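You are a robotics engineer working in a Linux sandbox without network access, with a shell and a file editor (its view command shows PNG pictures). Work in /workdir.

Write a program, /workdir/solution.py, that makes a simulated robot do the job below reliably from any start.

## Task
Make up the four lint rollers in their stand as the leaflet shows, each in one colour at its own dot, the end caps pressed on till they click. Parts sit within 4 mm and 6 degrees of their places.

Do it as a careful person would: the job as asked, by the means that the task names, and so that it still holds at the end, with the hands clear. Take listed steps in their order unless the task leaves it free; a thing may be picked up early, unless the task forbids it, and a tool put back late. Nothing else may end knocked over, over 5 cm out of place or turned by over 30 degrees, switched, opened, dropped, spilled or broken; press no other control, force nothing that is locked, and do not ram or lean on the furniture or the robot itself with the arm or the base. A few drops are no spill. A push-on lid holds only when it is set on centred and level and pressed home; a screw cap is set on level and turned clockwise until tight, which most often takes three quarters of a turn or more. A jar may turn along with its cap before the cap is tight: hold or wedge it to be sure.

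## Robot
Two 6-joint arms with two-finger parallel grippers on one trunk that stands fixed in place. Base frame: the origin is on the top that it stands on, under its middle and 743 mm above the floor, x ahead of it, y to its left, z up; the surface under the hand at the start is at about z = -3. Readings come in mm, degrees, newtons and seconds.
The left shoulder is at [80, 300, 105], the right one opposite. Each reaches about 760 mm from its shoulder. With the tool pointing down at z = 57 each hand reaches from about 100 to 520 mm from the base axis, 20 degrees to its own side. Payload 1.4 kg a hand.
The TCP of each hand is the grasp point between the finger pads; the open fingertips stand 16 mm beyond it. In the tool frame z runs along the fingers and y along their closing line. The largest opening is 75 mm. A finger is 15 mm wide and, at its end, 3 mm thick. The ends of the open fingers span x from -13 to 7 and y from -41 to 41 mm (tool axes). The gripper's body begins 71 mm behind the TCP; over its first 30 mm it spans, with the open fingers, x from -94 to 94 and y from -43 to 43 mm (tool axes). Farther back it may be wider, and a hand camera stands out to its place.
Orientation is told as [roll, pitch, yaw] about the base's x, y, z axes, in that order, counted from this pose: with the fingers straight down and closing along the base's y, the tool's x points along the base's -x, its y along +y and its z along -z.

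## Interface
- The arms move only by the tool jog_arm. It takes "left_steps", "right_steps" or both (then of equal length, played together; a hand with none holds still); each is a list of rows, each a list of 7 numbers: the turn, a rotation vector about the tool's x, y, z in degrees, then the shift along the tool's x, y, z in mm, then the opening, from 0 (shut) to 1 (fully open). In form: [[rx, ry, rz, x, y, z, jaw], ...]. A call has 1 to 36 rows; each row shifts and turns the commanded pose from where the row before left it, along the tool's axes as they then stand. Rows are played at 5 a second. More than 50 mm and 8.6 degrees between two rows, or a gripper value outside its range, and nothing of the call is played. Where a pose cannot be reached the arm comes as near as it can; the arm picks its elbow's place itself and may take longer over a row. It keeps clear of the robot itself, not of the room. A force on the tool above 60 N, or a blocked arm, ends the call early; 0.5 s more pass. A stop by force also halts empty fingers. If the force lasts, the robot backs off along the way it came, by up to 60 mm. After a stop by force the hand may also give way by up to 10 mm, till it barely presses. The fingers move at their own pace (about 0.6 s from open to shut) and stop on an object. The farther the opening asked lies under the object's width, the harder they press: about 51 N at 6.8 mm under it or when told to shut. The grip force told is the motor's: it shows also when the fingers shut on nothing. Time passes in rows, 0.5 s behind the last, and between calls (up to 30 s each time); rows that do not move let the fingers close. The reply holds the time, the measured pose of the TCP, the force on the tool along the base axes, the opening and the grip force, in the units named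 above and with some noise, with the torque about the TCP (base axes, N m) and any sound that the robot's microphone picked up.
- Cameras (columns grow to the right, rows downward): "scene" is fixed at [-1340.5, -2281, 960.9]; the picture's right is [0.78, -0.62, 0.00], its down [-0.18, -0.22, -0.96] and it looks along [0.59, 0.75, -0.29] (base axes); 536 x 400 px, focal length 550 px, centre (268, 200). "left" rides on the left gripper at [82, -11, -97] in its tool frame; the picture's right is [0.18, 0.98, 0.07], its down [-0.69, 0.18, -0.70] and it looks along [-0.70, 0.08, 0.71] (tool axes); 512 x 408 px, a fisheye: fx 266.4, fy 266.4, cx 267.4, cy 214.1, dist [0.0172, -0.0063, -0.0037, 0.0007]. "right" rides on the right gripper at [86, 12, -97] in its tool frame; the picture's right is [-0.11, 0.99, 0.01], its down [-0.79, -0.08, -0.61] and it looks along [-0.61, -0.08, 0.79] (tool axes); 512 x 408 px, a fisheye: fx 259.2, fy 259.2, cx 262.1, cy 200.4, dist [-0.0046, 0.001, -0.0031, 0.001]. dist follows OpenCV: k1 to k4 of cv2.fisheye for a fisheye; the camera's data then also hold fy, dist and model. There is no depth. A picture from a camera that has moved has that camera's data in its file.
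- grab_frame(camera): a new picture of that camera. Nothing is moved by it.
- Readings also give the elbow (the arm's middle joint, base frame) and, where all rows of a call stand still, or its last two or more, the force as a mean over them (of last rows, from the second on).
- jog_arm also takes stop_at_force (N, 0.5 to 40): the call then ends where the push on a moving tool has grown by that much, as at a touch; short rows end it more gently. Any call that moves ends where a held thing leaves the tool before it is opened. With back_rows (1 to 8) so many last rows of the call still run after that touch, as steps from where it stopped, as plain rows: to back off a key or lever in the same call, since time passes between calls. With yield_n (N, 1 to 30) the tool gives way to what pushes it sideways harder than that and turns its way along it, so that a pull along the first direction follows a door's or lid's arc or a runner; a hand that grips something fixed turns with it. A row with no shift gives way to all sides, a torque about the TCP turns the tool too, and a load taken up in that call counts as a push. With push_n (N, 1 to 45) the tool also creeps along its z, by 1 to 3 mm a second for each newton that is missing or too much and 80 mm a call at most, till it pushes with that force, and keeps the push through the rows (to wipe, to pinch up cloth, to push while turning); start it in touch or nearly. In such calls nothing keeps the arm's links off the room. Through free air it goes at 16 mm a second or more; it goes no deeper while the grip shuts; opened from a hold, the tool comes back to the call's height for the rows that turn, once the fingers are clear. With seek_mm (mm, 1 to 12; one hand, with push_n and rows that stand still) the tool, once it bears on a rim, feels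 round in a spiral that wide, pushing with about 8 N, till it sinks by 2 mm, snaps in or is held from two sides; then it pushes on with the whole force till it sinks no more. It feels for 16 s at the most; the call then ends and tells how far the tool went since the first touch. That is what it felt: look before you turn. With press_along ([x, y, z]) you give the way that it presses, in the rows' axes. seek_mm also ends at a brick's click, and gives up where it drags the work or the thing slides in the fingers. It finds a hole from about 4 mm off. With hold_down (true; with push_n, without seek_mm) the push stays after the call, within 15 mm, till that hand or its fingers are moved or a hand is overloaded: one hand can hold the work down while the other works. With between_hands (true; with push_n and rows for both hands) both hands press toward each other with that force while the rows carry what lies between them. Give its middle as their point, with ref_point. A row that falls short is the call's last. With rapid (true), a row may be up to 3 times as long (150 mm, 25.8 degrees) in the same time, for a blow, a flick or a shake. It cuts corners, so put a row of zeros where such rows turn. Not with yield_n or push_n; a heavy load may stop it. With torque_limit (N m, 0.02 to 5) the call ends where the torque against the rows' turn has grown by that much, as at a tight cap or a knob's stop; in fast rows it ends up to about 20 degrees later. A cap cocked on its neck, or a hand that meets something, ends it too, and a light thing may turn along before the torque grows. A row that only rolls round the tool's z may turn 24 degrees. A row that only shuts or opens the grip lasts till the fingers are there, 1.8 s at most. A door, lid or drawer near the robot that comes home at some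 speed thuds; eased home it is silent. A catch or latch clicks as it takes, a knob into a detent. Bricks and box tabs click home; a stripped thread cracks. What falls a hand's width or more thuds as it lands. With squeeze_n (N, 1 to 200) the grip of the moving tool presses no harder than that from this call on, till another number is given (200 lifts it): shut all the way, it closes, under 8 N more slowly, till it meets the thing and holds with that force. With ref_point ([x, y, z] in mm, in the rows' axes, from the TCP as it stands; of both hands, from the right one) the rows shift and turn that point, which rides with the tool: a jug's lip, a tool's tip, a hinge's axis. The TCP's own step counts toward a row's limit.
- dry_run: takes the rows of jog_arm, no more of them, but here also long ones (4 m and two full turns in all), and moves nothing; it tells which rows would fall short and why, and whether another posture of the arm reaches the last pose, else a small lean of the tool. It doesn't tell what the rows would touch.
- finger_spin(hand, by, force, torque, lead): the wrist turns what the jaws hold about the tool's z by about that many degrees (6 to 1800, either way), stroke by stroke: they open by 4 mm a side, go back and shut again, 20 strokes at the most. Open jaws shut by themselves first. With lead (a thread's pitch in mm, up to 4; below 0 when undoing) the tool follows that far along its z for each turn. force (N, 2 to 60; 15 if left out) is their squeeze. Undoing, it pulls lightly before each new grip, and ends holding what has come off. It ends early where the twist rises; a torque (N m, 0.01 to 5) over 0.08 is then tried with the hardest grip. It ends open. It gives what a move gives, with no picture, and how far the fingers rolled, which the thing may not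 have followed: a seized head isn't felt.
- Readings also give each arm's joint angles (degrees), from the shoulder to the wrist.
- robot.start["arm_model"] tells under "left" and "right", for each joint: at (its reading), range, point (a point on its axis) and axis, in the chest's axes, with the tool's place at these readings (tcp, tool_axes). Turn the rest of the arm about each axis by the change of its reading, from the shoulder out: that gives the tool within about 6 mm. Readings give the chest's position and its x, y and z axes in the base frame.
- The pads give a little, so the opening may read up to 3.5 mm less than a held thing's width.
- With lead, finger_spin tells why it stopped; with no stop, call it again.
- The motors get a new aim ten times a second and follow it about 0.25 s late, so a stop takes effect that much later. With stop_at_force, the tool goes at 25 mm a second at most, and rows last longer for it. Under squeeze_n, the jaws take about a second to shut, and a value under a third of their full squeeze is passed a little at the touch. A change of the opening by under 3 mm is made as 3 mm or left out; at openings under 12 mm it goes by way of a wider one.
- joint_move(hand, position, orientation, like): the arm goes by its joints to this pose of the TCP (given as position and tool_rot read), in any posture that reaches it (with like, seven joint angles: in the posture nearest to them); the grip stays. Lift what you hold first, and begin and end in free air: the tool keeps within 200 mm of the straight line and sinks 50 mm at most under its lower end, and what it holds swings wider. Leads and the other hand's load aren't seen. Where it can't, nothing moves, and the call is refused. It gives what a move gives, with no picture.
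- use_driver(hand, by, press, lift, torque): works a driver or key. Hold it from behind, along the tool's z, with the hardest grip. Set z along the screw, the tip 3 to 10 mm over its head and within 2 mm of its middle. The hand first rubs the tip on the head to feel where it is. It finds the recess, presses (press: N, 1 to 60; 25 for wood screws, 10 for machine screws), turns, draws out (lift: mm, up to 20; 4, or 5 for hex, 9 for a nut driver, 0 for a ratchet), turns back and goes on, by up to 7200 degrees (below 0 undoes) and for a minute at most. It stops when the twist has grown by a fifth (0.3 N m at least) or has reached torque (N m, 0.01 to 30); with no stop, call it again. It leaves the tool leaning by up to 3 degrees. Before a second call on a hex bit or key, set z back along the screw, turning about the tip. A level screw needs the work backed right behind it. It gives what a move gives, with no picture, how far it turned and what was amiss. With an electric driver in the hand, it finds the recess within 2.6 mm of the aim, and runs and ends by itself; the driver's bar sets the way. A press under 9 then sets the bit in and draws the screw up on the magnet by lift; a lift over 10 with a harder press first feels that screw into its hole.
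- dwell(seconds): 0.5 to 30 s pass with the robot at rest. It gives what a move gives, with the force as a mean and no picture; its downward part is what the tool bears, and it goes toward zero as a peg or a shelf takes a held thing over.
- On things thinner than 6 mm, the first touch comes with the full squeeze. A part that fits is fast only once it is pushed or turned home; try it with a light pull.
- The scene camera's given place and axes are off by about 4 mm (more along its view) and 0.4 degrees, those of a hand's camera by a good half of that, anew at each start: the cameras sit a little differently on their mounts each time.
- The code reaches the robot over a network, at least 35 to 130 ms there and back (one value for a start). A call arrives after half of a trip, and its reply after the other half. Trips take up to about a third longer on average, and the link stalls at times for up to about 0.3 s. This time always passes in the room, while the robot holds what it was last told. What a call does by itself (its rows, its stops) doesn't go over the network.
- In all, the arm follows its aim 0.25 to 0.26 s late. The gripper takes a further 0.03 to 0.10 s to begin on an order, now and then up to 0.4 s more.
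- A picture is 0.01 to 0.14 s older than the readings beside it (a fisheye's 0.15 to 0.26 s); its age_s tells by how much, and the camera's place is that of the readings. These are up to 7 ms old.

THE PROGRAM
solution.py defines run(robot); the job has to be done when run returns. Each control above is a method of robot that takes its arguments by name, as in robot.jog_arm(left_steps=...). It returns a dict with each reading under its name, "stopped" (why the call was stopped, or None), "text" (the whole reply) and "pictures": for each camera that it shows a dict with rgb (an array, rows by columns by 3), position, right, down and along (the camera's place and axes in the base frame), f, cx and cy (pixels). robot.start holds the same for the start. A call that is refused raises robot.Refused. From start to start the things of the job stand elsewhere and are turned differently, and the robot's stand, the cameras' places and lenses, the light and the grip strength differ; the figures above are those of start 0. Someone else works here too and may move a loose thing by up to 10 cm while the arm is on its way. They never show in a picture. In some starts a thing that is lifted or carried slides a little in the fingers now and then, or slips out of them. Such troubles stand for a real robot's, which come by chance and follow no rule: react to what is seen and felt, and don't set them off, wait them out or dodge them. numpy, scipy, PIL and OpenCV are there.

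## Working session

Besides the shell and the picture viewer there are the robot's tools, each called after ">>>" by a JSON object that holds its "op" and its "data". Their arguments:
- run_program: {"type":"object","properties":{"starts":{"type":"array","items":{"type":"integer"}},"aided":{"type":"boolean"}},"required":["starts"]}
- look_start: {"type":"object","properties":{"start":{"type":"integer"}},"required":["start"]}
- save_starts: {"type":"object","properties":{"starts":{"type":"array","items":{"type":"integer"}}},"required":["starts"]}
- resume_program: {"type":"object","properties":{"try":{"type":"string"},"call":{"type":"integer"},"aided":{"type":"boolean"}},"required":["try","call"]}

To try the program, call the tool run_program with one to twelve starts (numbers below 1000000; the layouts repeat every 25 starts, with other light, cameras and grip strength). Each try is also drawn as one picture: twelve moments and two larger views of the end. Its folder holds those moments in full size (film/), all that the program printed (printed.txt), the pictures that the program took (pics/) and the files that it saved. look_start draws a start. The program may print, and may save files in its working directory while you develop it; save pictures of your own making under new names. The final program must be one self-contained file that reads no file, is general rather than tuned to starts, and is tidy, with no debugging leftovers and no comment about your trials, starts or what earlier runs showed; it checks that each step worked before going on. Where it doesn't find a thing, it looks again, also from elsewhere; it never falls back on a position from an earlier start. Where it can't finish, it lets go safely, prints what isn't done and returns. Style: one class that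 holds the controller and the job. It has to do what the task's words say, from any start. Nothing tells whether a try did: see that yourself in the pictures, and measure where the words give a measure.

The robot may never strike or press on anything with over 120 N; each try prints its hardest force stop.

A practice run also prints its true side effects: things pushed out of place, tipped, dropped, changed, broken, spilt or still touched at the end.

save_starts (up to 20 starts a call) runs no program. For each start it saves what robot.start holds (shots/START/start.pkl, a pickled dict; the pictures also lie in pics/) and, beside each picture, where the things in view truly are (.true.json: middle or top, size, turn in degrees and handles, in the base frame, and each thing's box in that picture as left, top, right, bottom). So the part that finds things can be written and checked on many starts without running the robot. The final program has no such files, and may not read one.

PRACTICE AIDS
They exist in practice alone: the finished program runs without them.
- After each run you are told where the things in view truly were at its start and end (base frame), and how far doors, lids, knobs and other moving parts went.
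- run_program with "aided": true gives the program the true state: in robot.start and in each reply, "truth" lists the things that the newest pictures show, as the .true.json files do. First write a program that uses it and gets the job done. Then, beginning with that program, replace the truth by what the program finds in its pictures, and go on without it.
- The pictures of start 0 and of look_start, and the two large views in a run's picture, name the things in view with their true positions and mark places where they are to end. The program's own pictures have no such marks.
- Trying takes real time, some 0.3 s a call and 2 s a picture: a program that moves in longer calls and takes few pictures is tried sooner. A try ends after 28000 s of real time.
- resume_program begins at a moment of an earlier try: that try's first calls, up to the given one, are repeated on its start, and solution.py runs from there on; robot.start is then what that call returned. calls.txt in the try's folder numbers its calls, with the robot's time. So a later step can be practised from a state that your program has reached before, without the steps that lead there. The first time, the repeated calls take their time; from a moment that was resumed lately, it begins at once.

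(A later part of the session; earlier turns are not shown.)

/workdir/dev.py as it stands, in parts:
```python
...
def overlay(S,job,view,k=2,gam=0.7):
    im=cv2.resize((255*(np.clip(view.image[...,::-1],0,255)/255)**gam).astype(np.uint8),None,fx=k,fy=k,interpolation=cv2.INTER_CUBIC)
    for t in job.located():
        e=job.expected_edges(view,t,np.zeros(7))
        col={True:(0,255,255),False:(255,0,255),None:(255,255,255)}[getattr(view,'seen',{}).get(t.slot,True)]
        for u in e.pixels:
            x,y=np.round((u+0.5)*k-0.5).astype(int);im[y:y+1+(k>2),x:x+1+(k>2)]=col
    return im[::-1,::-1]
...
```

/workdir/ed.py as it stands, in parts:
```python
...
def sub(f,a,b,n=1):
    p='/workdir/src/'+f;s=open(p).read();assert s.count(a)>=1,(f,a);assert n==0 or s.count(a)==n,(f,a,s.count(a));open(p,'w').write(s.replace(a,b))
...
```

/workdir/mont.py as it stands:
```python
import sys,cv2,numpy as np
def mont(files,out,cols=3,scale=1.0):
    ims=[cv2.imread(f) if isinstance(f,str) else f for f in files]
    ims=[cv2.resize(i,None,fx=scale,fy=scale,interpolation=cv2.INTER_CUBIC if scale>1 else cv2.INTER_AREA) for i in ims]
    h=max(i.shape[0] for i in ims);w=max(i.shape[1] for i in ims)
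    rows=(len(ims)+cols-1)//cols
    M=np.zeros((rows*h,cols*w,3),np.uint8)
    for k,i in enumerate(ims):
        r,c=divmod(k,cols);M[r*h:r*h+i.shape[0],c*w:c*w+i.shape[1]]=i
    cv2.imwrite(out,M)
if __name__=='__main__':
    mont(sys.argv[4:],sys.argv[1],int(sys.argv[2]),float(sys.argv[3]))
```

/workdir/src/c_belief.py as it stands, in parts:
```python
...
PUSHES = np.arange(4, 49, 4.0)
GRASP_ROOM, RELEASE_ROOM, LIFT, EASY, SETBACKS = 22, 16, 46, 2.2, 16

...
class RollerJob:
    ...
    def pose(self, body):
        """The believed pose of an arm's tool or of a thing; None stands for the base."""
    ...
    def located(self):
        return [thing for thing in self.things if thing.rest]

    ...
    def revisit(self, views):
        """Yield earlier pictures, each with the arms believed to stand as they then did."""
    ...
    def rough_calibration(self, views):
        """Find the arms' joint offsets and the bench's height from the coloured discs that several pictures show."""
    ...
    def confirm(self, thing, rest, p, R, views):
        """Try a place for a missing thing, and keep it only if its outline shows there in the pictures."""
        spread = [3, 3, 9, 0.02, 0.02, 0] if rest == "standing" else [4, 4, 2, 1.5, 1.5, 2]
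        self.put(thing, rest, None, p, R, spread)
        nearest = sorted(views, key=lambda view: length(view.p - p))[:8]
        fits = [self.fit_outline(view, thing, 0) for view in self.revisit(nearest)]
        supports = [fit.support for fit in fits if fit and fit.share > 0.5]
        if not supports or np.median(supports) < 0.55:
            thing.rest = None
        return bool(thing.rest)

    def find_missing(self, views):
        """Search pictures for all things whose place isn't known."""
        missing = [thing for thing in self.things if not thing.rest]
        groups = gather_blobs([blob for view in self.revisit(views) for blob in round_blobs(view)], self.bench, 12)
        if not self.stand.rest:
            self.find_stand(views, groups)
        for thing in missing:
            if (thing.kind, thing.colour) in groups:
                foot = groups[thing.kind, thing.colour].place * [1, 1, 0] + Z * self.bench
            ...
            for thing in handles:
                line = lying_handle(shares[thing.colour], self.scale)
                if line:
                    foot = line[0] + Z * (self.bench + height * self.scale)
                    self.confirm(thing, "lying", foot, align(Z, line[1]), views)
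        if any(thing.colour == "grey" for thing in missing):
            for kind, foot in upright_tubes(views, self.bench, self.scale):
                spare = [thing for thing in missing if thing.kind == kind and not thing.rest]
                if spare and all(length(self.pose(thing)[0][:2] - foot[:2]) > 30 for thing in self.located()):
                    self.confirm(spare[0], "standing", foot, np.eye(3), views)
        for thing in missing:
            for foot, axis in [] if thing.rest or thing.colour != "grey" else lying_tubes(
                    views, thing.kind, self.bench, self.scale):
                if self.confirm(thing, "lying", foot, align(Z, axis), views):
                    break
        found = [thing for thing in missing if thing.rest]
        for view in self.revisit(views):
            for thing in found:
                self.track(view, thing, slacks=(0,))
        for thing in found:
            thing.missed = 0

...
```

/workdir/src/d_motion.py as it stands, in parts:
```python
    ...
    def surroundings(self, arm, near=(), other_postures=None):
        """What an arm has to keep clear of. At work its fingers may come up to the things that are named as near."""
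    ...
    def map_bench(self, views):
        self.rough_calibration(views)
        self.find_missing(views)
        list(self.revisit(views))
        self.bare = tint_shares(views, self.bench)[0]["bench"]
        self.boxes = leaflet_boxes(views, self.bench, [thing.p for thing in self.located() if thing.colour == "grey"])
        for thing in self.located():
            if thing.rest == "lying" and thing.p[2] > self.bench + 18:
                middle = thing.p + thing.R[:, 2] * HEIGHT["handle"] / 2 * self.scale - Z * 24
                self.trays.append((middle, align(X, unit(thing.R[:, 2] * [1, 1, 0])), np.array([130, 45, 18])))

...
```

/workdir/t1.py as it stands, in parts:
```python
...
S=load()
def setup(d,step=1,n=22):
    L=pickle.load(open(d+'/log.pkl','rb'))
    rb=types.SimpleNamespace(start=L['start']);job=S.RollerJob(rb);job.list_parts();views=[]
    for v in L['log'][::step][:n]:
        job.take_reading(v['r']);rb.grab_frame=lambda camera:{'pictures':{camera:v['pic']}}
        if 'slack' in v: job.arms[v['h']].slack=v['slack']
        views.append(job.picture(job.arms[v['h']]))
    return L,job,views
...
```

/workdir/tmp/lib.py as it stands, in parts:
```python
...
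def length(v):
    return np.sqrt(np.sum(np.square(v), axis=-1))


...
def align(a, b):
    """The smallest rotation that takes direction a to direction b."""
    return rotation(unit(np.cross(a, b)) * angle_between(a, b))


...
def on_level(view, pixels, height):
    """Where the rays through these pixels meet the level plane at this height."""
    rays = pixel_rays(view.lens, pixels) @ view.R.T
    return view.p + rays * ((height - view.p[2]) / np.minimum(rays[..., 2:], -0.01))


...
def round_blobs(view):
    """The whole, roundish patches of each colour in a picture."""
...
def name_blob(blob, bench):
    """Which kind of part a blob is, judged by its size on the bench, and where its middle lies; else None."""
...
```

```bash
cd /workdir && cat src/e_plan.py src/f_job.py
```

```text
    # ------------------------------------------------------------------------------------------ planning

    def part(self, kind, colour):
        return next(thing for thing in self.things if (thing.kind, thing.colour) == (kind, colour))

    def seat(self, kind, colour):
        """Where this kind of part belongs on the roller of a colour, and how far above that it starts to engage."""
        if kind == "handle":
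            place = socket_place(self.stand.order.index(colour)) + Z * SEAT_HEIGHT[kind]
            parent, rest = self.stand, "socketed"
        else:
            place, parent, rest = Z * SEAT_HEIGHT[kind], self.part("handle", colour), "threaded"
        return Record(name=(kind, colour), parent=parent, rest=rest, place=place, entry=ENTRY[kind] * self.scale)

    def seat_pose(self, seat):
        if seat.parent is None:
            return seat.place + Z * self.bench, seat.axes
        p, R = self.pose(seat.parent)
        return p + R @ seat.place * self.scale, R

    def present_seat(self, thing):
        if thing.seat:
            return self.seat(*thing.seat)
        return Record(name=None, parent=None, rest=thing.rest, place=thing.p - Z * self.bench, axes=thing.R, entry=0)

    def occupant(self, kind, colour):
        return next((thing for thing in self.located() if thing.seat == (kind, colour)), None)

    def spare_seats(self, thing):
        """Where a part can wait for another grip: a handle in a free socket, any other on a bare spot of the bench."""
        if thing.kind == "handle":
            return [self.seat("handle", colour) for colour in COLOURS if not self.occupant("handle", colour)]
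        spots = BENCH_GRID[::10, ::10][cv2.blur(self.bare, (35, 35))[::10, ::10] > 0.6].astype(float)
        spots = spots[(np.abs(spots[:, 0] - 300) < 220) & (np.abs(spots[:, 1]) < 300)]
        room = np.min([distance(spots + Z * (self.bench + 5), *shape)
                       for distance, shape, _ in self.surroundings(self.arms["left"]).shapes], 0)
        merit = np.minimum(room, 100) - length(spots - [300, 0, 0]) / 8
        chosen = []
        for i in np.argsort(-merit):
            if room[i] > RADIUS[thing.kind] + 18 and all(length(spots[i] - spot) > 55 for spot in chosen):
                chosen.append(spots[i])
        return [Record(name=None, parent=None, rest="standing", place=spot, axes=np.eye(3), entry=0)
                for spot in chosen[:12]]

    def grips(self, kind):
        """Ways to hold a kind of part: tool poses in its frame, with its width there and how awkward each is."""
        ways = []
        if kind in ("ring", "cap"):
            for lean in range(10, 50, 5):
                tip = np.array([-4 * np.cos(2 * lean * DEGREE), 0, HEIGHT[kind] / 5])
                ways.append((tip - tool_axes(0, lean) @ FINGERTIPS, lean, RADIUS[kind], abs(lean - 35) / 60))
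        elif kind == "handle":
            for height, radius, cost in ((66, RADIUS[kind], 0), (112, ROD_RADIUS, 0.7), (185, ROD_RADIUS, 1.2)):
                ways += [(Z * height * self.scale - 6 * tool_axes(0, lean)[:, 2], lean, radius, cost)
                         for lean in range(20, 105, 5)]
        else:
            ways = [(Z * height * self.scale, lean, RADIUS[kind], abs(height - 55) / 70 + abs(lean - 45) / 80)
                    for height in (45, 60, 75, 90) for lean in (20, 32, 42, 50, 58, 65, 72)]
        points, leans, radii, costs = map(np.array, zip(*ways))
        return Record(p=points, R=tool_axes(0 * leans, leans), width=2 * radii * self.scale, cost=costs)

    def rate(self, arm, p, R, opening, near):
        """Merit and postures of candidate motions, each a row of points with one rotation; -inf if impossible."""
        q = joint_angles(arm.hand, p, R[..., None, :, :])
        room = joint_room(q).min(-1)
        merit, able = np.full(room.shape, -np.inf), room > -2
        if able.any():
            balls, around = gripper_balls(min(opening, FULL_OPENING), arm.mount[0]), self.surroundings(arm, near, [])
            gap = self.clearance(arm, q[able].reshape(-1, 6), balls, around, True).reshape(able.sum(), -1).min(1)
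            twist = np.abs(q[able][:, 0, 4:]) @ [1 / 200, 1 / 400]
            ease = 1.5 * np.sqrt(np.clip(gap / 16, 0, 1)) + 0.8 * np.sqrt(np.clip(room[able] / 10, 0, 1)) - twist
            cramped = np.maximum(3 - gap, 0) + np.maximum(1 - room[able], 0)
            merit[able] = np.where(gap > -2, ease - cramped, -np.inf)
        return merit, q

    def pickings(self, arm, thing, grips):
        """For each grip, the best way for an arm to take a part where it now rests."""
        p, R = self.pose(thing)
        if thing.rest == "lying":
            ends = [(p, R[:, 2]), (p + R[:, 2] * HEIGHT[thing.kind] * self.scale, -R[:, 2])]
            feet, axes = map(np.array, zip(*ends[:1 if thing.kind == "handle" else 2]))
            across = unit(np.cross(Z, axes))
            frames = np.stack([np.cross(across, axes), across, axes], -1)
        else:
            feet, frames = p, R @ turn(2, np.arange(0, 360, 10))
        points, tools = feet + np.einsum("fij,gj->gfi", frames, grips.p), frames @ grips.R[:, None]
        back = tools[..., 2] * BACK_OFF[thing.kind]
        motions = np.stack([points, points - back / 2, points - back, points + Z * LIFT / 2, points + Z * LIFT], 2)
        merit, q = self.rate(arm, motions, tools, grips.width.max() + GRASP_ROOM, [thing.slot])
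        return [Record(merit=merit[g, f] - grips.cost[g], postures=q[g, f], width=grips.width[g],
                       p=(points[g, f] - p) @ R, R=R.T @ tools[g, f]) for g, f in enumerate(merit.argmax(1))]

    def placings(self, arm, thing, grips, seat):
        """For each grip, the best way for an arm to bring a part to a seat; it may have to slide the last bit."""
        p, R = self.seat_pose(seat)
        slides = np.repeat(SLIDES[thing.kind] if seat.entry else [0], 36)
        frames = R @ turn(2, 10 * np.arange(len(slides)))
        points, tools = p + np.einsum("fij,gj->gfi", frames, grips.p), frames @ grips.R[:, None]
        lowest, back = points + slides[:, None] * Z, tools[..., 2] * BACK_OFF[thing.kind]
        way_down = np.linspace(lowest, points + Z * (seat.entry + ARRIVAL[thing.kind]), 4, axis=2)
        motions = np.concatenate([way_down, np.stack([lowest - back / 2, lowest - back], 2)], 2)
        near = [other.slot for other in self.things if other is thing or (
            seat.rest == "threaded" and (other is seat.parent or other.parent is seat.parent))]
        merit, q = self.rate(arm, motions, tools, grips.width.max() + RELEASE_ROOM, near)
        merit -= (slides - slides.min()) / 25
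        return [Record(merit=merit[g, f], postures=q[g, f], R=tools[g, f], slide=slides[f])
                for g, f in enumerate(merit.argmax(1))]

    def placing_as_held(self, arm, seat):
        grip = Record(p=-arm.held.p[None] @ arm.held.R, R=arm.held.R.T[None], width=np.array([arm.width]))
        return self.placings(arm, arm.held, grip, seat)[0]

    def best_pressing(self, cap):
        """The arm and the way to press on a cap that load the wrist least and leave its joints room to push."""
        top = self.pose(cap)[0] + Z * HEIGHT["cap"] * self.scale
        R = tool_axes(*np.mgrid[0:360:5, 10:50:2].reshape(2, -1))
        motions = (top - R @ FINGERTIPS)[:, None] + np.outer([0, 28], Z)
        near = [thing.slot for thing in self.things if thing is cap.parent or thing.parent is cap.parent]
        ways = []
        for arm in self.arms.values():
            merit, q = self.rate(arm, motions, R, 0, near)
            for i in np.flatnonzero(merit > -np.inf):
                lead = deflection(arm_chain(arm.hand, q[i, 0]), top, -Z * 30)
                lack = max(q[i, 0, 3] + lead[3] - JOINT_STOPS[1, 3], 0)
                ways.append((merit[i] - length(lead) / 8 - lack / 3, arm, Record(R=R[i], postures=q[i])))
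        if not ways:
            raise RuntimeError(f"neither arm can press on the {cap.colour} cap")
        return max(ways, key=lambda way: way[0])[1:]

    def best_move(self, things, seat):
        """The best way to bring one of some like parts to a seat with one grip; None if there is none."""
        grips, moves = self.grips(things[0].kind), []
        for arm in self.arms.values():
            pickings = [self.pickings(arm, thing, grips) for thing in things]
            able = np.flatnonzero(np.max([[picking.merit for picking in row] for row in pickings], 0) > -np.inf)
            if len(able):
                placings = self.placings(arm, things[0], Record(p=grips.p[able], R=grips.R[able], width=grips.width),
                                         seat)
                moves += [Record(merit=row[g].merit + placing.merit, arm=arm, thing=thing, seat=seat, picking=row[g],
                                 placing=placing) for thing, row in zip(things, pickings)
                          for g, placing in zip(able, placings)]
        return max((move for move in moves if move.merit > -np.inf), key=lambda move: move.merit, default=None)

    def best_relay(self, thing, goal):
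        """The best move to a spare seat from which a part can reach its goal; None if there is none."""
        relays, before = [], dict(vars(thing))
        for seat in self.spare_seats(thing):
            move = self.best_move([thing], seat)
            if move:
                thing.parent, thing.rest, (thing.p, thing.R) = None, seat.rest, self.seat_pose(seat)
                onward = self.best_move([thing], goal)
                vars(thing).update(before)
                if onward:
                    move.merit = min(move.merit, onward.merit) - 1
                    relays.append(move)
        return max(relays, key=lambda move: move.merit, default=None)

    def next_move(self, kind, colours):
        """What to move next so that the rollers of these colours get their part of this kind."""
        direct, awkward = [], []
        for colour in colours:
            things = [thing for thing in self.located() if thing.kind == kind
                      and (thing.colour == colour or (thing.colour == "grey" and not thing.seat))]
            move = self.best_move(things, self.seat(kind, colour))
            direct += [move] if move else []
            awkward += [] if move and move.merit > EASY else [(thing, colour, move) for thing in things]
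        easy = [move for move in direct if move.merit > EASY]
        if kind != "handle" and easy:
            return min(easy, key=lambda move: move.merit)
        for thing, colour, move in awkward:
            relay = self.best_relay(thing, self.seat(kind, colour))
            if relay and (not move or relay.merit > move.merit):
                return relay
            if move and thing.seat:
                return move
        fair = [move for move in direct if move.merit > 0]
        if fair:
            return max(fair, key=lambda move: (bool(move.thing.seat),
                                               length(self.seat_pose(move.seat)[0] - SHOULDER[move.arm.hand])))
        for thing, colour, move in awkward:
            move = (not move or move.picking.merit < 0) and self.clearing_move(thing) or move
            if move:
                return move
        raise RuntimeError(f"neither arm can bring the {thing.colour} {kind} to its place")

    def clearing_move(self, thing):
        """A move that takes away a part that stands in the way of this one; None if there is none."""
        p = self.pose(thing)[0]
        others = [other for other in self.located() if other.rest == "standing" and other.kind in ORDER
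                  and other is not thing and length(other.p - p) < 170]
        for other in sorted(others, key=lambda other: length(other.p - p) - HEIGHT[other.kind]):
            for seat in self.spare_seats(other):
                move = length(seat.place - p) > 170 and self.best_move([other], seat)
                if move and move.merit > 0:
                    return move
        return None

    # ------------------------------------------------------------------------------------------ handling a part

    def watch(self, thing):
        """Look with both cameras. True if one sees the thing, False if it is missing, None if neither can tell."""
        seen = [self.look(arm).seen.get(thing.slot) for arm in sorted(self.arms.values(), key=lambda arm: not arm.held)]
        return True if True in seen else False if False in seen else None

    def stand_by(self, arm, seat, placing, postures):
        """Take the other arm out of the way of this one's postures, to where it sees the seat from the side."""
        other = self.arms[OTHER[arm.hand]]
        mouth, heading = self.seat_pose(seat)[0] + Z * seat.entry, np.cross(placing.R[:, 1], Z)
        if not self.viewpoint(other, mouth, 210, 25, heading, np.vstack([postures, placing.postures, arm.q])):
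            self.withdraw(other)

    def pick_up(self, arm, thing, picking):
        """Take a part from where it rests, looking at it on the way in, and lift it."""
        def grasp(back):
            p, R = self.pose(thing)
            return p + R @ (picking.p - back * picking.R[:, 2]), R @ picking.R

        planned, hover = grasp(0)[0], grasp(BACK_OFF[thing.kind])
        arm.jaw = min(picking.width + GRASP_ROOM, FULL_OPENING)
        self.travel(arm, joint_angles(arm.hand, *hover))
        for back, tolerance in ((14, 2.5), (0, 1.1)):
            seen = self.study(self.still_picture(arm)).seen[thing.slot]
            if seen is False or (back and not seen) or length(grasp(0)[0] - planned) > 10:
                thing.missed += not seen
                self.glide(arm, *hover)
                raise RuntimeError(f"the {thing.colour} {thing.kind} is not where it was")
            self.settle(arm, *grasp(back), tolerance)
        self.set_jaws(arm, 0, SQUEEZE[thing.kind])
        if abs(arm.opening + 1 - picking.width) > 5:
            self.set_jaws(arm, picking.width + GRASP_ROOM)
            self.loosen(thing, 3)
            self.glide(arm, *hover)
            raise RuntimeError(f"the fingers did not close on the {thing.colour} {thing.kind}")
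        if picking.R[2, 0] > 0:
            thing.p, thing.R = thing.p + thing.R[:, 2] * HEIGHT[thing.kind] * self.scale, thing.R @ turn(0, 180)
        arm.held, arm.width, arm.origin = thing, picking.width, self.present_seat(thing)
        self.put(thing, "held", arm, *self.pose(thing), [1.5, 0.4, 1.5, 1, 2, 1])
        thing.p[1] -= (thing.p - thing.R[:, 2] * (thing.p @ thing.R[:, 2]))[1]
        p, R = self.pose(arm)
        self.glide(arm, p + Z * LIFT, R)
        self.check_hold(arm)

    def check_hold(self, arm):
        """Measure how a part sits in the fingers, where it may have slid."""
        for times in (0.5, 3, 6):
            self.loosen(arm.held, times)
            if self.study(self.still_picture(arm)).seen[arm.held.slot]:
                break

    def carrying_pose(self, arm, seat, placing, height, offset=0):
        """The tool pose that puts the held part upright on a seat's axis, this far above the seat."""
        p, R = self.seat_pose(seat)
        axes = align(placing.R @ arm.held.R[:, 2], R[:, 2]) @ placing.R
        return p + R[:, 2] * height + offset - axes @ arm.held.p, axes

    def offset_from(self, seat, thing):
        """How far a part's foot is above a seat, and its way off the seat's axis."""
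        p, R = self.seat_pose(seat)
        offset = self.pose(thing)[0] - p
        return offset @ R[:, 2], offset - R[:, 2] * (offset @ R[:, 2])

    def engage(self, arm, seat, placing):
        """Line the held part up over the mouth of its seat and start it; where it catches, lift it and try again."""
        thing, bias = arm.held, np.zeros(3)
        play, depth = LINE_UP[thing.kind], min(seat.entry, 11)
        for attempt in range(14):
            self.glide(arm, *self.carrying_pose(arm, seat, placing, seat.entry + 9))
            self.play(arm, [arm.command])
            if self.watch(thing) is False:
                self.loosen(thing, 5)
                continue
            probe = turn(2, 137.5 * attempt) @ X * 0.5 * play * np.sqrt(max(attempt - 1, 0))
            for hop in range(7):
                self.glide(arm, *self.carrying_pose(arm, seat, placing, seat.entry + 11, 4 * placing.R[:, 1]))
                self.glide(arm, *self.carrying_pose(arm, seat, placing, seat.entry + 3, probe + bias))
                miss = self.offset_from(seat, thing)[1] - probe
                if length(miss) < play * (1 + hop / 6):
                    break
                bias = np.clip(bias - 0.5 * miss, -3, 3)
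            p, R = self.pose(arm)
            way = self.offset_from(seat, thing)[0] - seat.entry + depth
            self.glide(arm, p - way * self.seat_pose(seat)[1][:, 2], R, step=4, free=False)
            self.shake(seat)
            if self.offset_from(seat, thing)[0] < seat.entry - 0.4 * depth:
                self.watch(thing)
                height, aside = self.offset_from(seat, thing)
                if height < seat.entry - 0.4 * depth and length(aside) < 3.5:
                    return
        self.glide(arm, *self.carrying_pose(arm, seat, placing, seat.entry + ARRIVAL[thing.kind]))
        raise RuntimeError(f"the {thing.colour} {thing.kind} does not go on")

    def shake(self, seat):
        """What carries a seat may have shifted when it was touched."""
        self.loosen(self.stand, 0.15)
        for thing in self.located() if seat.rest == "threaded" else []:
            if thing is seat.parent or thing.parent is seat.parent:
                self.loosen(thing, 0.5)

    def set_down(self, arm, seat):
        """Bring the held part to a seat, lower it, let go and see that it sits there."""
        thing = arm.held
        placing = self.placing_as_held(arm, seat)
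        if placing.merit == -np.inf:
            raise RuntimeError(f"the {thing.colour} {thing.kind} can't be brought to its seat as it is held")
        arrival = self.carrying_pose(arm, seat, placing, seat.entry + ARRIVAL[thing.kind])
        self.travel(arm, joint_angles(arm.hand, *arrival))
        self.check_hold(arm)
        if seat.entry:
            if self.arms[OTHER[arm.hand]].watched is None:
                self.stand_by(arm, seat, placing, arm.q)
            self.engage(arm, seat, placing)
        height = self.offset_from(seat, thing)[0]
        for goal in np.linspace(height, placing.slide - 1, 2 + int(abs(height - placing.slide) / 30))[1:]:
            self.glide(arm, *self.carrying_pose(arm, seat, placing, goal), step=8, free=False)
        self.set_jaws(arm, arm.width + RELEASE_ROOM)
        arm.held = None
        self.put(thing, seat.rest, seat.parent, *self.seat_pose(seat), LANDING[seat.rest])
        thing.seat = seat.name
        self.shake(seat)
        p, R = self.pose(arm)
        self.glide(arm, p - R[:, 2] * BACK_OFF[thing.kind], R)
        self.play(arm, [arm.command])
        if not self.watch(thing) or abs(self.offset_from(seat, thing)[0]) > 3.5:
            raise RuntimeError(f"the {thing.colour} {thing.kind} does not sit in its seat")

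    def push_down(self, arm):
        """Push straight down with the fingertips, harder and harder till there is a click; True if there was one."""
        def fingertips():
            p, R = self.read_pose(arm.hand)
            return p + R @ FINGERTIPS

        spot, chain, rest = fingertips(), arm_chain(arm.hand, arm.q), arm.command
        steering, commands, clicked = np.zeros(3), [rest], False
        for force in PUSHES:
            commands.append(rest + deflection(chain, spot, steering - Z * force))
            self.play(arm, np.linspace(*commands[-2:], 3)[1:])
            clicked = any(sound in self.reading["text"] for sound in ("click", "snap"))
            drift = (fingertips() - spot) * [1, 1, 0]
            if clicked or length(drift) > 14:
                break
            steering -= 0.25 * drift
        self.play(arm, commands[::-1])
        return clicked

    def press_on(self, cap):
        """Press a cap home with the shut fingertips on its middle."""
        def over_cap(height):
            p, R = self.pose(cap)
            return p + R[:, 2] * HEIGHT["cap"] * self.scale + Z * height - pressing.R @ FINGERTIPS, pressing.R

        seat = self.seat(*cap.seat)
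        arm, pressing = self.best_pressing(cap)
        self.stand_by(arm, seat, pressing, arm.q)
        arm.jaw = 0
        self.travel(arm, joint_angles(arm.hand, *over_cap(28)))
        self.study(self.still_picture(arm))
        self.glide(arm, *over_cap(10))
        self.play(arm, [arm.command])
        if not self.watch(cap):
            raise RuntimeError(f"the {cap.colour} cap is not on its roller")
        self.settle(arm, *over_cap(4), 1.0, FINGERTIPS)
        self.glide(arm, *over_cap(-3), free=False)
        cap.home = self.push_down(arm)
        self.glide(arm, *over_cap(28), free=False)
        self.shake(seat)
        self.covariance[cap.slot + 2, cap.slot + 2] += 9
        self.play(arm, [arm.command])
        self.watch(cap)
        if not cap.home:
            raise RuntimeError(f"the {cap.colour} cap did not click")

    # ------------------------------------------------------------------------------------------ the whole job

    def lacking(self, kind):
        """The colours of the rollers that don't have their part of this kind yet."""
        return [colour for colour in COLOURS
                if not self.occupant(kind, colour) or self.occupant(kind, colour).colour not in (colour, "grey")]

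    def carry_out(self, move):
        self.stand_by(move.arm, move.seat, move.placing, move.picking.postures)
        self.pick_up(move.arm, move.thing, move.picking)
        self.set_down(move.arm, move.seat)

    def put_back(self, arm):
        """Free a hand after a setback: set down what it still holds, or note that this has slipped out."""
        thing = arm.held
        if arm.opening < arm.width - 6:
            arm.held = None
            self.put(thing, "lying", None, self.pose(thing)[0] * [1, 1, 0], np.eye(3), np.ones(6))
            thing.missed = 2
            return
        for seat in [arm.origin] + self.spare_seats(thing):
            if self.placing_as_held(arm, seat).merit > -np.inf:
                self.set_down(arm, seat)
                return
        raise RuntimeError(f"there is no place to set down the {thing.colour} {thing.kind}")

    def work(self):
        """Fit the parts in the leaflet's order, and take up again after each setback."""
        self.survey()
        setbacks = 0
        for _ in range(60):
            try:
                for arm in self.arms.values():
                    if arm.held:
                        self.put_back(arm)
                self.search()
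                kind = next((kind for kind in ORDER if self.lacking(kind)), None)
                loose = [thing for thing in self.things if thing.kind == "cap" and thing.seat and not thing.home]
                if loose:
                    self.press_on(loose[0])
                elif kind:
                    self.carry_out(self.next_move(kind, self.lacking(kind)))
                else:
                    return
            except RuntimeError as setback:
                print("Setback:", setback)
                setbacks += 1
                if setbacks > SETBACKS:
                    raise

    def run(self):
        try:
            self.work()
        except RuntimeError as error:
            print("Stopped:", error)
        for arm in self.arms.values():
            self.withdraw(arm)
```

```bash
cd /workdir && cat t1.py && echo ------ && cat t11.py && echo ----- && cat fake.py && cat ed.py dev.py && ls runs
```

```text
from dev import *
from mont import mont
S=load()
def setup(d,step=1,n=22):
    L=pickle.load(open(d+'/log.pkl','rb'))
    rb=types.SimpleNamespace(start=L['start']);job=S.RollerJob(rb);job.list_parts();views=[]
    for v in L['log'][::step][:n]:
        job.take_reading(v['r']);rb.grab_frame=lambda camera:{'pictures':{camera:v['pic']}}
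        if 'slack' in v: job.arms[v['h']].slack=v['slack']
        views.append(job.picture(job.arms[v['h']]))
    return L,job,views
if __name__=='__main__':
  for d in sys.argv[1:]:
    t=time.time();L,job,views=setup(d)
    job.map_bench(views);print(d,'%.0fs bench %.1f scale %.3f'%(time.time()-t,job.bench,job.scale),[(x.kind,x.colour) for x in job.things if not x.rest])
    e=np.array([d for n,d in compare(S,job,L['start']['truth'])]);ok=abs(e).max(1)<20
    print('  err mean',e[ok].mean(0),'sd',e[ok].std(0),'missed',[t['centre'] for t,k in zip(L['start']['truth'],ok) if not k])
    print('  boxes',*[np.r_[(b[0]-b[1]@(b[2]*[1,1,1]))[:2],(b[0]-b[1]@(b[2]*[1,-1,1]))[:2]].astype(int) for b in job.boxes])
  mont([overlay(S,job,v,1) for v in job.revisit(views)],'tmp/a.png',5,0.78)
------
from t1 import *
def conf(self,thing,rest,p,R,views):
    spread = [3, 3, 9, 0.02, 0.02, 0] if rest == "standing" else [4, 4, 2, 1.5, 1.5, 2]
    self.put(thing, rest, None, p, R, spread)
    fits=[self.fit_outline(view, thing, 0) for view in self.revisit(sorted(views, key=lambda view: S.length(view.p - p))[:8])]
    r=old(self,thing,rest,p,R,views);su=[f.support for f in fits if f and f.share>0.5]
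    if su and 0.3<np.median(su)<0.85 or len(su)<2 and r: print('  ',thing.colour,thing.kind,rest,p.round(),r,np.array(su))
    return r
old=S.RollerJob.confirm;S.RollerJob.confirm=conf
for d in sys.argv[1:]:
    L,job,views=setup('runs/'+d);job.map_bench(views);print(d,[(x.kind,x.colour) for x in job.things if not x.rest])
-----
"""Kinematics-only stand-in for the robot, with perfect perception, to test planning."""
from dev import *
import json,os,traceback
S=load()
class Robot:
    class Refused(Exception): pass
    def __init__(s,start):
        s.start=start;s.r=dict(start);s.calls=s.rows=s.pics=0;s.width={'left':0,'right':0}
        s.P={h:(np.array(start[h+'_position']),S.Rotation.from_euler('xyz',start[h+'_tool_rot'],degrees=True).as_matrix()@S.TOOL_DOWN) for h in S.SIDE}
    def reply(s):
        s.calls+=1
        for h,(p,R) in s.P.items():
            s.r[h+'_position']=list(p);s.r[h+'_tool_rot']=list(S.Rotation.from_matrix(R@S.TOOL_DOWN).as_euler('xyz',degrees=True));s.r[h+'_mean force']=[0,0,0]
        return dict(s.r,stopped=None,text='click')
    def joint_move(s,hand,position,orientation):
        s.P[hand]=(np.array(position),S.Rotation.from_euler('xyz',orientation,degrees=True).as_matrix()@S.TOOL_DOWN);return s.reply()
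    def jog_arm(s,**k):
        json.dumps(k)
        for h in S.SIDE:
            for r in k.get(h+'_steps',[]):
                assert np.isfinite(r).all() and 0<=r[6]<=1
                p,R=s.P[h];s.P[h]=(p+R@r[3:6],R@S.rotation(r[:3]));s.r[h+'_opening']=max(75*r[6],s.width[h]);s.rows+=1
        return s.reply()
    def grab_frame(s,camera): return {'text':'','pictures':{camera:s.start['pictures'][camera]}}
def layout(n):
    T={}
    for f in glob.glob(f'/workdir/shots/{n}/pics/*.true.json'):
        d=json.load(open(f))
        for t in (d if isinstance(d,list) else d['things']): T[(t['name'],tuple(t['centre']))]=t
    return list(T.values())
class Job(S.RollerJob):
    def picture(s,arm): s.robot.pics+=1;return S.Record(arm=arm)
    def study(s,v): v.seen={t.slot:True for t in s.things};return v
    def pick_up(s,arm,thing,picking): s.robot.width[arm.hand]=picking.width;super().pick_up(arm,thing,picking)
    def map_bench(s,views):
        rng=np.random.default_rng(s.seed);T=layout(s.n);jit=s.seed>=25
        s.scale=rng.uniform(0.95,1.05);s.bare=np.ones(S.BENCH_GRID.shape[:2],np.float32)
        for t in T:
            n=t['name'].split();kind=n[-1];c=np.array(t['centre']);yaw=[v for k,v in t.items() if 'turn' in k or 'yaw' in k][0]
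            x=[x for x in s.things if x.kind==kind and not x.rest and (n[0] not in S.COLOURS or x.colour==n[0])]
            if not x: continue
            x=x[0];foot=c*[1,1,0]+S.Z*s.bench
            if kind=='stand': x.order=[S.COLOURS[i] for i in rng.permutation(4)];s.put(x,'standing',None,foot,S.turn(2,yaw+180*rng.integers(2)),[1]*6)
            elif kind=='handle':
                ax=S.turn(2,yaw+90)@S.X;s.put(x,'lying',None,foot+S.Z*25*s.scale-ax*105*s.scale,S.align(S.Z,ax),[1]*6)
                s.trays.append((foot+S.Z*(25*s.scale-24),S.align(S.X,ax),np.array([130,45,18])))
            else: s.put(x,'standing',None,foot,np.eye(3),[1]*6)
        edge=max([455]+[max(h[0][0],h[1][0])+h[2]+22 for x in s.located() if -390<x.p[1]<40 for h in s.hulls(x)])
        s.boxes=[(np.array([edge,-170,s.bench])+S.turn(1,31)@[60,0,175],S.turn(1,31),np.array([60,220,175])),(np.array([830,0,0]),np.eye(3),np.array([100,900,600]))]
        for x in s.things:
            while not x.rest:
                p=np.array([rng.uniform(80,560),rng.uniform(-270,380),s.bench])
                if min(d(p[None]+5*S.Z,*sh)[0] for h in S.SIDE for d,sh,_ in s.surroundings(s.arms[h]).shapes)>42: s.put(x,'standing',None,p,np.eye(3),[1]*6)
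def trial(seed,verbose=False):
    n=seed%25;rb=Robot(pickle.load(open(f'/workdir/shots/{n}/start.pkl','rb')));j=Job(rb);j.n,j.seed=n,seed;t=time.time();out=[]
    try:
        j.survey()
        for kind in S.ORDER:
            out.append('|')
            while j.lacking(kind) and len(out)<45:
                m=j.next_move(kind,j.lacking(kind));relay=m.seat.name is None or m.thing.colour not in (m.seat.name[1],'grey')
                out.append('%s%s%.1f'%('*'*relay,m.arm.hand[0],m.merit))
                if verbose: print(kind,out[-1],'lean %.0f h %.0f slide %d'%(S.angle_between(m.picking.R[:,2],-S.Z),m.picking.p[2],m.placing.slide),'%.1f'%m.picking.merit,m.picking.postures[0].round(),m.placing.postures[0].round())
                j.carry_out(m)
                if kind=='cap' and m.thing.seat:
                    if verbose: a,w=j.best_pressing(m.thing);print('press',a.hand,w.postures[0].round(),S.angle_between(w.R[:,2],-S.Z).round(),S.deflection(S.arm_chain(a.hand,w.postures[0]),j.pose(m.thing)[0],-30*S.Z))
                    j.press_on(m.thing)
    except RuntimeError as e: out.append('FAIL '+str(e)+' @'+','.join(f.name for f in traceback.extract_tb(e.__traceback__)[1:]))
    print(seed,'%.0fs'%(time.time()-t),rb.calls,rb.rows,' '.join(out),flush=True);return j
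if __name__=='__main__':
    for a in sys.argv[1:]: trial(int(a),len(sys.argv)==2)
import re
def sub(f,a,b,n=1):
    p='/workdir/src/'+f;s=open(p).read();assert s.count(a)>=1,(f,a);assert n==0 or s.count(a)==n,(f,a,s.count(a));open(p,'w').write(s.replace(a,b))
def fn(f,name,new):
    p='/workdir/src/'+f;s=open(p).read()
    m=re.search(r'^( *)(@staticmethod\n *)?def '+name+r'\(.*\n((\1 +.*)?\n)*',s,re.M);assert m,name
    old=m.group(0);tail=old[len(old.rstrip('\n')):]
    open(p,'w').write(s.replace(old,new.strip('\n')+tail if new else ''))
import glob,pickle,time,sys,numpy as np,cv2,types
np.set_printoptions(precision=2,suppress=True,linewidth=200)
def source(): return ''.join(open(f).read() for f in sorted(glob.glob('/workdir/src/[a-y]_*.py')))
def load():
    open('/workdir/tmp/lib.py','w').write(source());sys.path.insert(0,'/workdir/tmp');import lib;return lib
def overlay(S,job,view,k=2,gam=0.7):
    im=cv2.resize((255*(np.clip(view.image[...,::-1],0,255)/255)**gam).astype(np.uint8),None,fx=k,fy=k,interpolation=cv2.INTER_CUBIC)
    for t in job.located():
        e=job.expected_edges(view,t,np.zeros(7))
        col={True:(0,255,255),False:(255,0,255),None:(255,255,255)}[getattr(view,'seen',{}).get(t.slot,True)]
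        for u in e.pixels:
            x,y=np.round((u+0.5)*k-0.5).astype(int);im[y:y+1+(k>2),x:x+1+(k>2)]=col
    return im[::-1,::-1]
def compare(S,job,truth):
    out=[]
    for t in truth:
        n=t['name'].split();kind={'stand':'stand','handle':'handle','ring':'ring','core':'core','refill':'refill','cap':'cap'}[n[-1]]
        c=[x for x in job.located() if x.kind==kind and (n[0] not in S.COLOURS or x.colour==n[0])]
        if not c: out.append((t['name'],np.full(3,999.)));continue
        d=[job.pose(x)[0]+job.pose(x)[1][:,2]*job.scale*S.HEIGHT['socket' if kind=='stand' else kind]/2-t['centre'] for x in c]
        out.append((t['name'],min(d,key=np.linalg.norm)))
    return out
002_start1
003_start6
004_start1
004_start18
004_start2
005_start1
005_start2
006_start1
007_start1
008_start1
009_start0
009_start4
010_start0
011_start0
012_start0
014_start1
015_start1
015_start2
016_start1
016_start2
017_start1
018_start1
019_start1
020_start1
021_start1
```

View /workdir/start0/pics/000_scene.png

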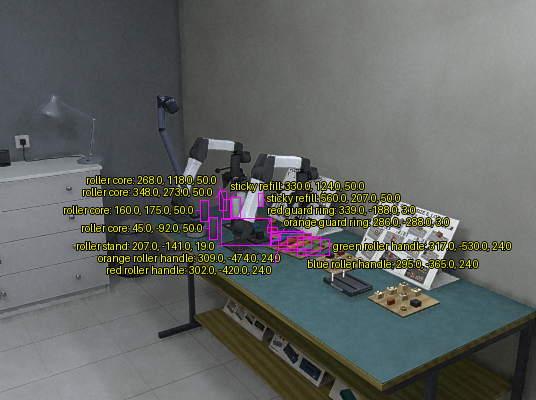

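```bash
cd /workdir && cat > /tmp/e1.py <<'EOF'
from ed import *
sub('c_belief.py','''        if not supports or np.median(supports) < 0.55:''','''        if not supports or np.median(supports) < (0.66 if thing.colour == "grey" else 0.55):''')
sub('c_belief.py','''                if spare and all(length(self.pose(thing)[0][:2] - foot[:2]) > 30 for thing in self.located()):''','''                if spare and self.vacant(foot):''')
sub('c_belief.py','''                if self.confirm(thing, "lying", foot, align(Z, axis), views):
                    break''','''                if self.vacant(foot + 50 * axis) and self.confirm(thing, "lying", foot, align(Z, axis), views):
                    break''')
sub('c_belief.py','''    def find_missing(self, views):''','''    def vacant(self, place):
        """Whether a place lies in the robot's part of the bench and is taken by nothing that is known."""
        point = place[None] * [1, 1, 0] + Z * (self.bench + 5)
        return abs(place[1]) < WORK_WIDTH / 2 and all(distance(point, *shape)[0] > 8 for arm in self.arms.values()
                                                      for distance, shape, _ in self.surroundings(arm).shapes)

    def find_missing(self, views):''')
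sub('c_belief.py','''GRASP_ROOM, RELEASE_ROOM, LIFT, EASY, SETBACKS = 22, 16, 46, 2.2, 16''','''GRASP_ROOM, RELEASE_ROOM, LIFT, EASY, SETBACKS, WORK_WIDTH = 22, 16, 46, 2.2, 16, 1240''')
sub('d_motion.py','''        self.rough_calibration(views)
        self.find_missing(views)''','''        self.boxes = []
        self.rough_calibration(views)
        self.find_missing(views)''')
EOF
python /tmp/e1.py 2>&1 || (cp /tmp/e1.py . && python e1.py && rm e1.py); OMP_NUM_THREADS=1 timeout 500 python t1.py runs/009_start0 runs/009_start4 runs/017_start1
```

```text
runs/009_start0 11s bench -4.9 scale 1.037 [('stand', 'black')]
  err mean [-2.73  6.42 -2.38] sd [6.39 2.93 0.92] missed [[207.0, -141.0, 19.0]]
  boxes [ 448 -400  471   31] [ 616 -939  714  653]
runs/009_start4 6s bench -3.6 scale 0.959 []
  err mean [-3.86  5.97 -0.78] sd [2.07 1.64 0.98] missed []
  boxes [ 480 -926  495 -638] [ 508 -391  530   40] [ 692 -643  771  650]
runs/017_start1 8s bench -4.6 scale 1.033 []
  err mean [-0.43 -6.07 -3.2 ] sd [3.77 1.52 0.89] missed []
  boxes [ 406 -934  428 -647] [ 452 -340  486   86] [ 629 -725  725  646]
```

```bash
cd /workdir && grep -c "vacant" src/c_belief.py && cat > t12.py <<'EOF'
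from t1 import *
L,job,views=setup(sys.argv[1]);job.rough_calibration(views)
print(len(L['log']))
for i,v in enumerate(job.revisit(views)):
    for b in S.round_blobs(v):
        n=S.name_blob(b,job.bench);p=S.on_level(v,b.centre,job.bench+10)
        if abs(p[0]-207)<70 and abs(p[1]+141)<170: print(i,b.colour,b.holed,n and n[0],p.round())
mont([overlay(S,job,v,1) for v in job.revisit(views)],'tmp/a.png',6,0.6)
EOF
OMP_NUM_THREADS=1 timeout 200 python t12.py runs/009_start0
```

```text
3
20
4 orange False dot [180. -12.   6.]
5 orange False dot [178. -12.   6.]
6 red False dot [ 165. -260.    6.]
6 green False dot [ 170. -178.    6.]
7 blue False dot [174. -95.   6.]
14 orange False dot [179.  -9.   6.]
14 green False dot [ 170. -176.    6.]
14 blue False dot [175. -93.   6.]
15 orange False dot [180. -11.   6.]
15 blue False dot [175. -94.   6.]
```

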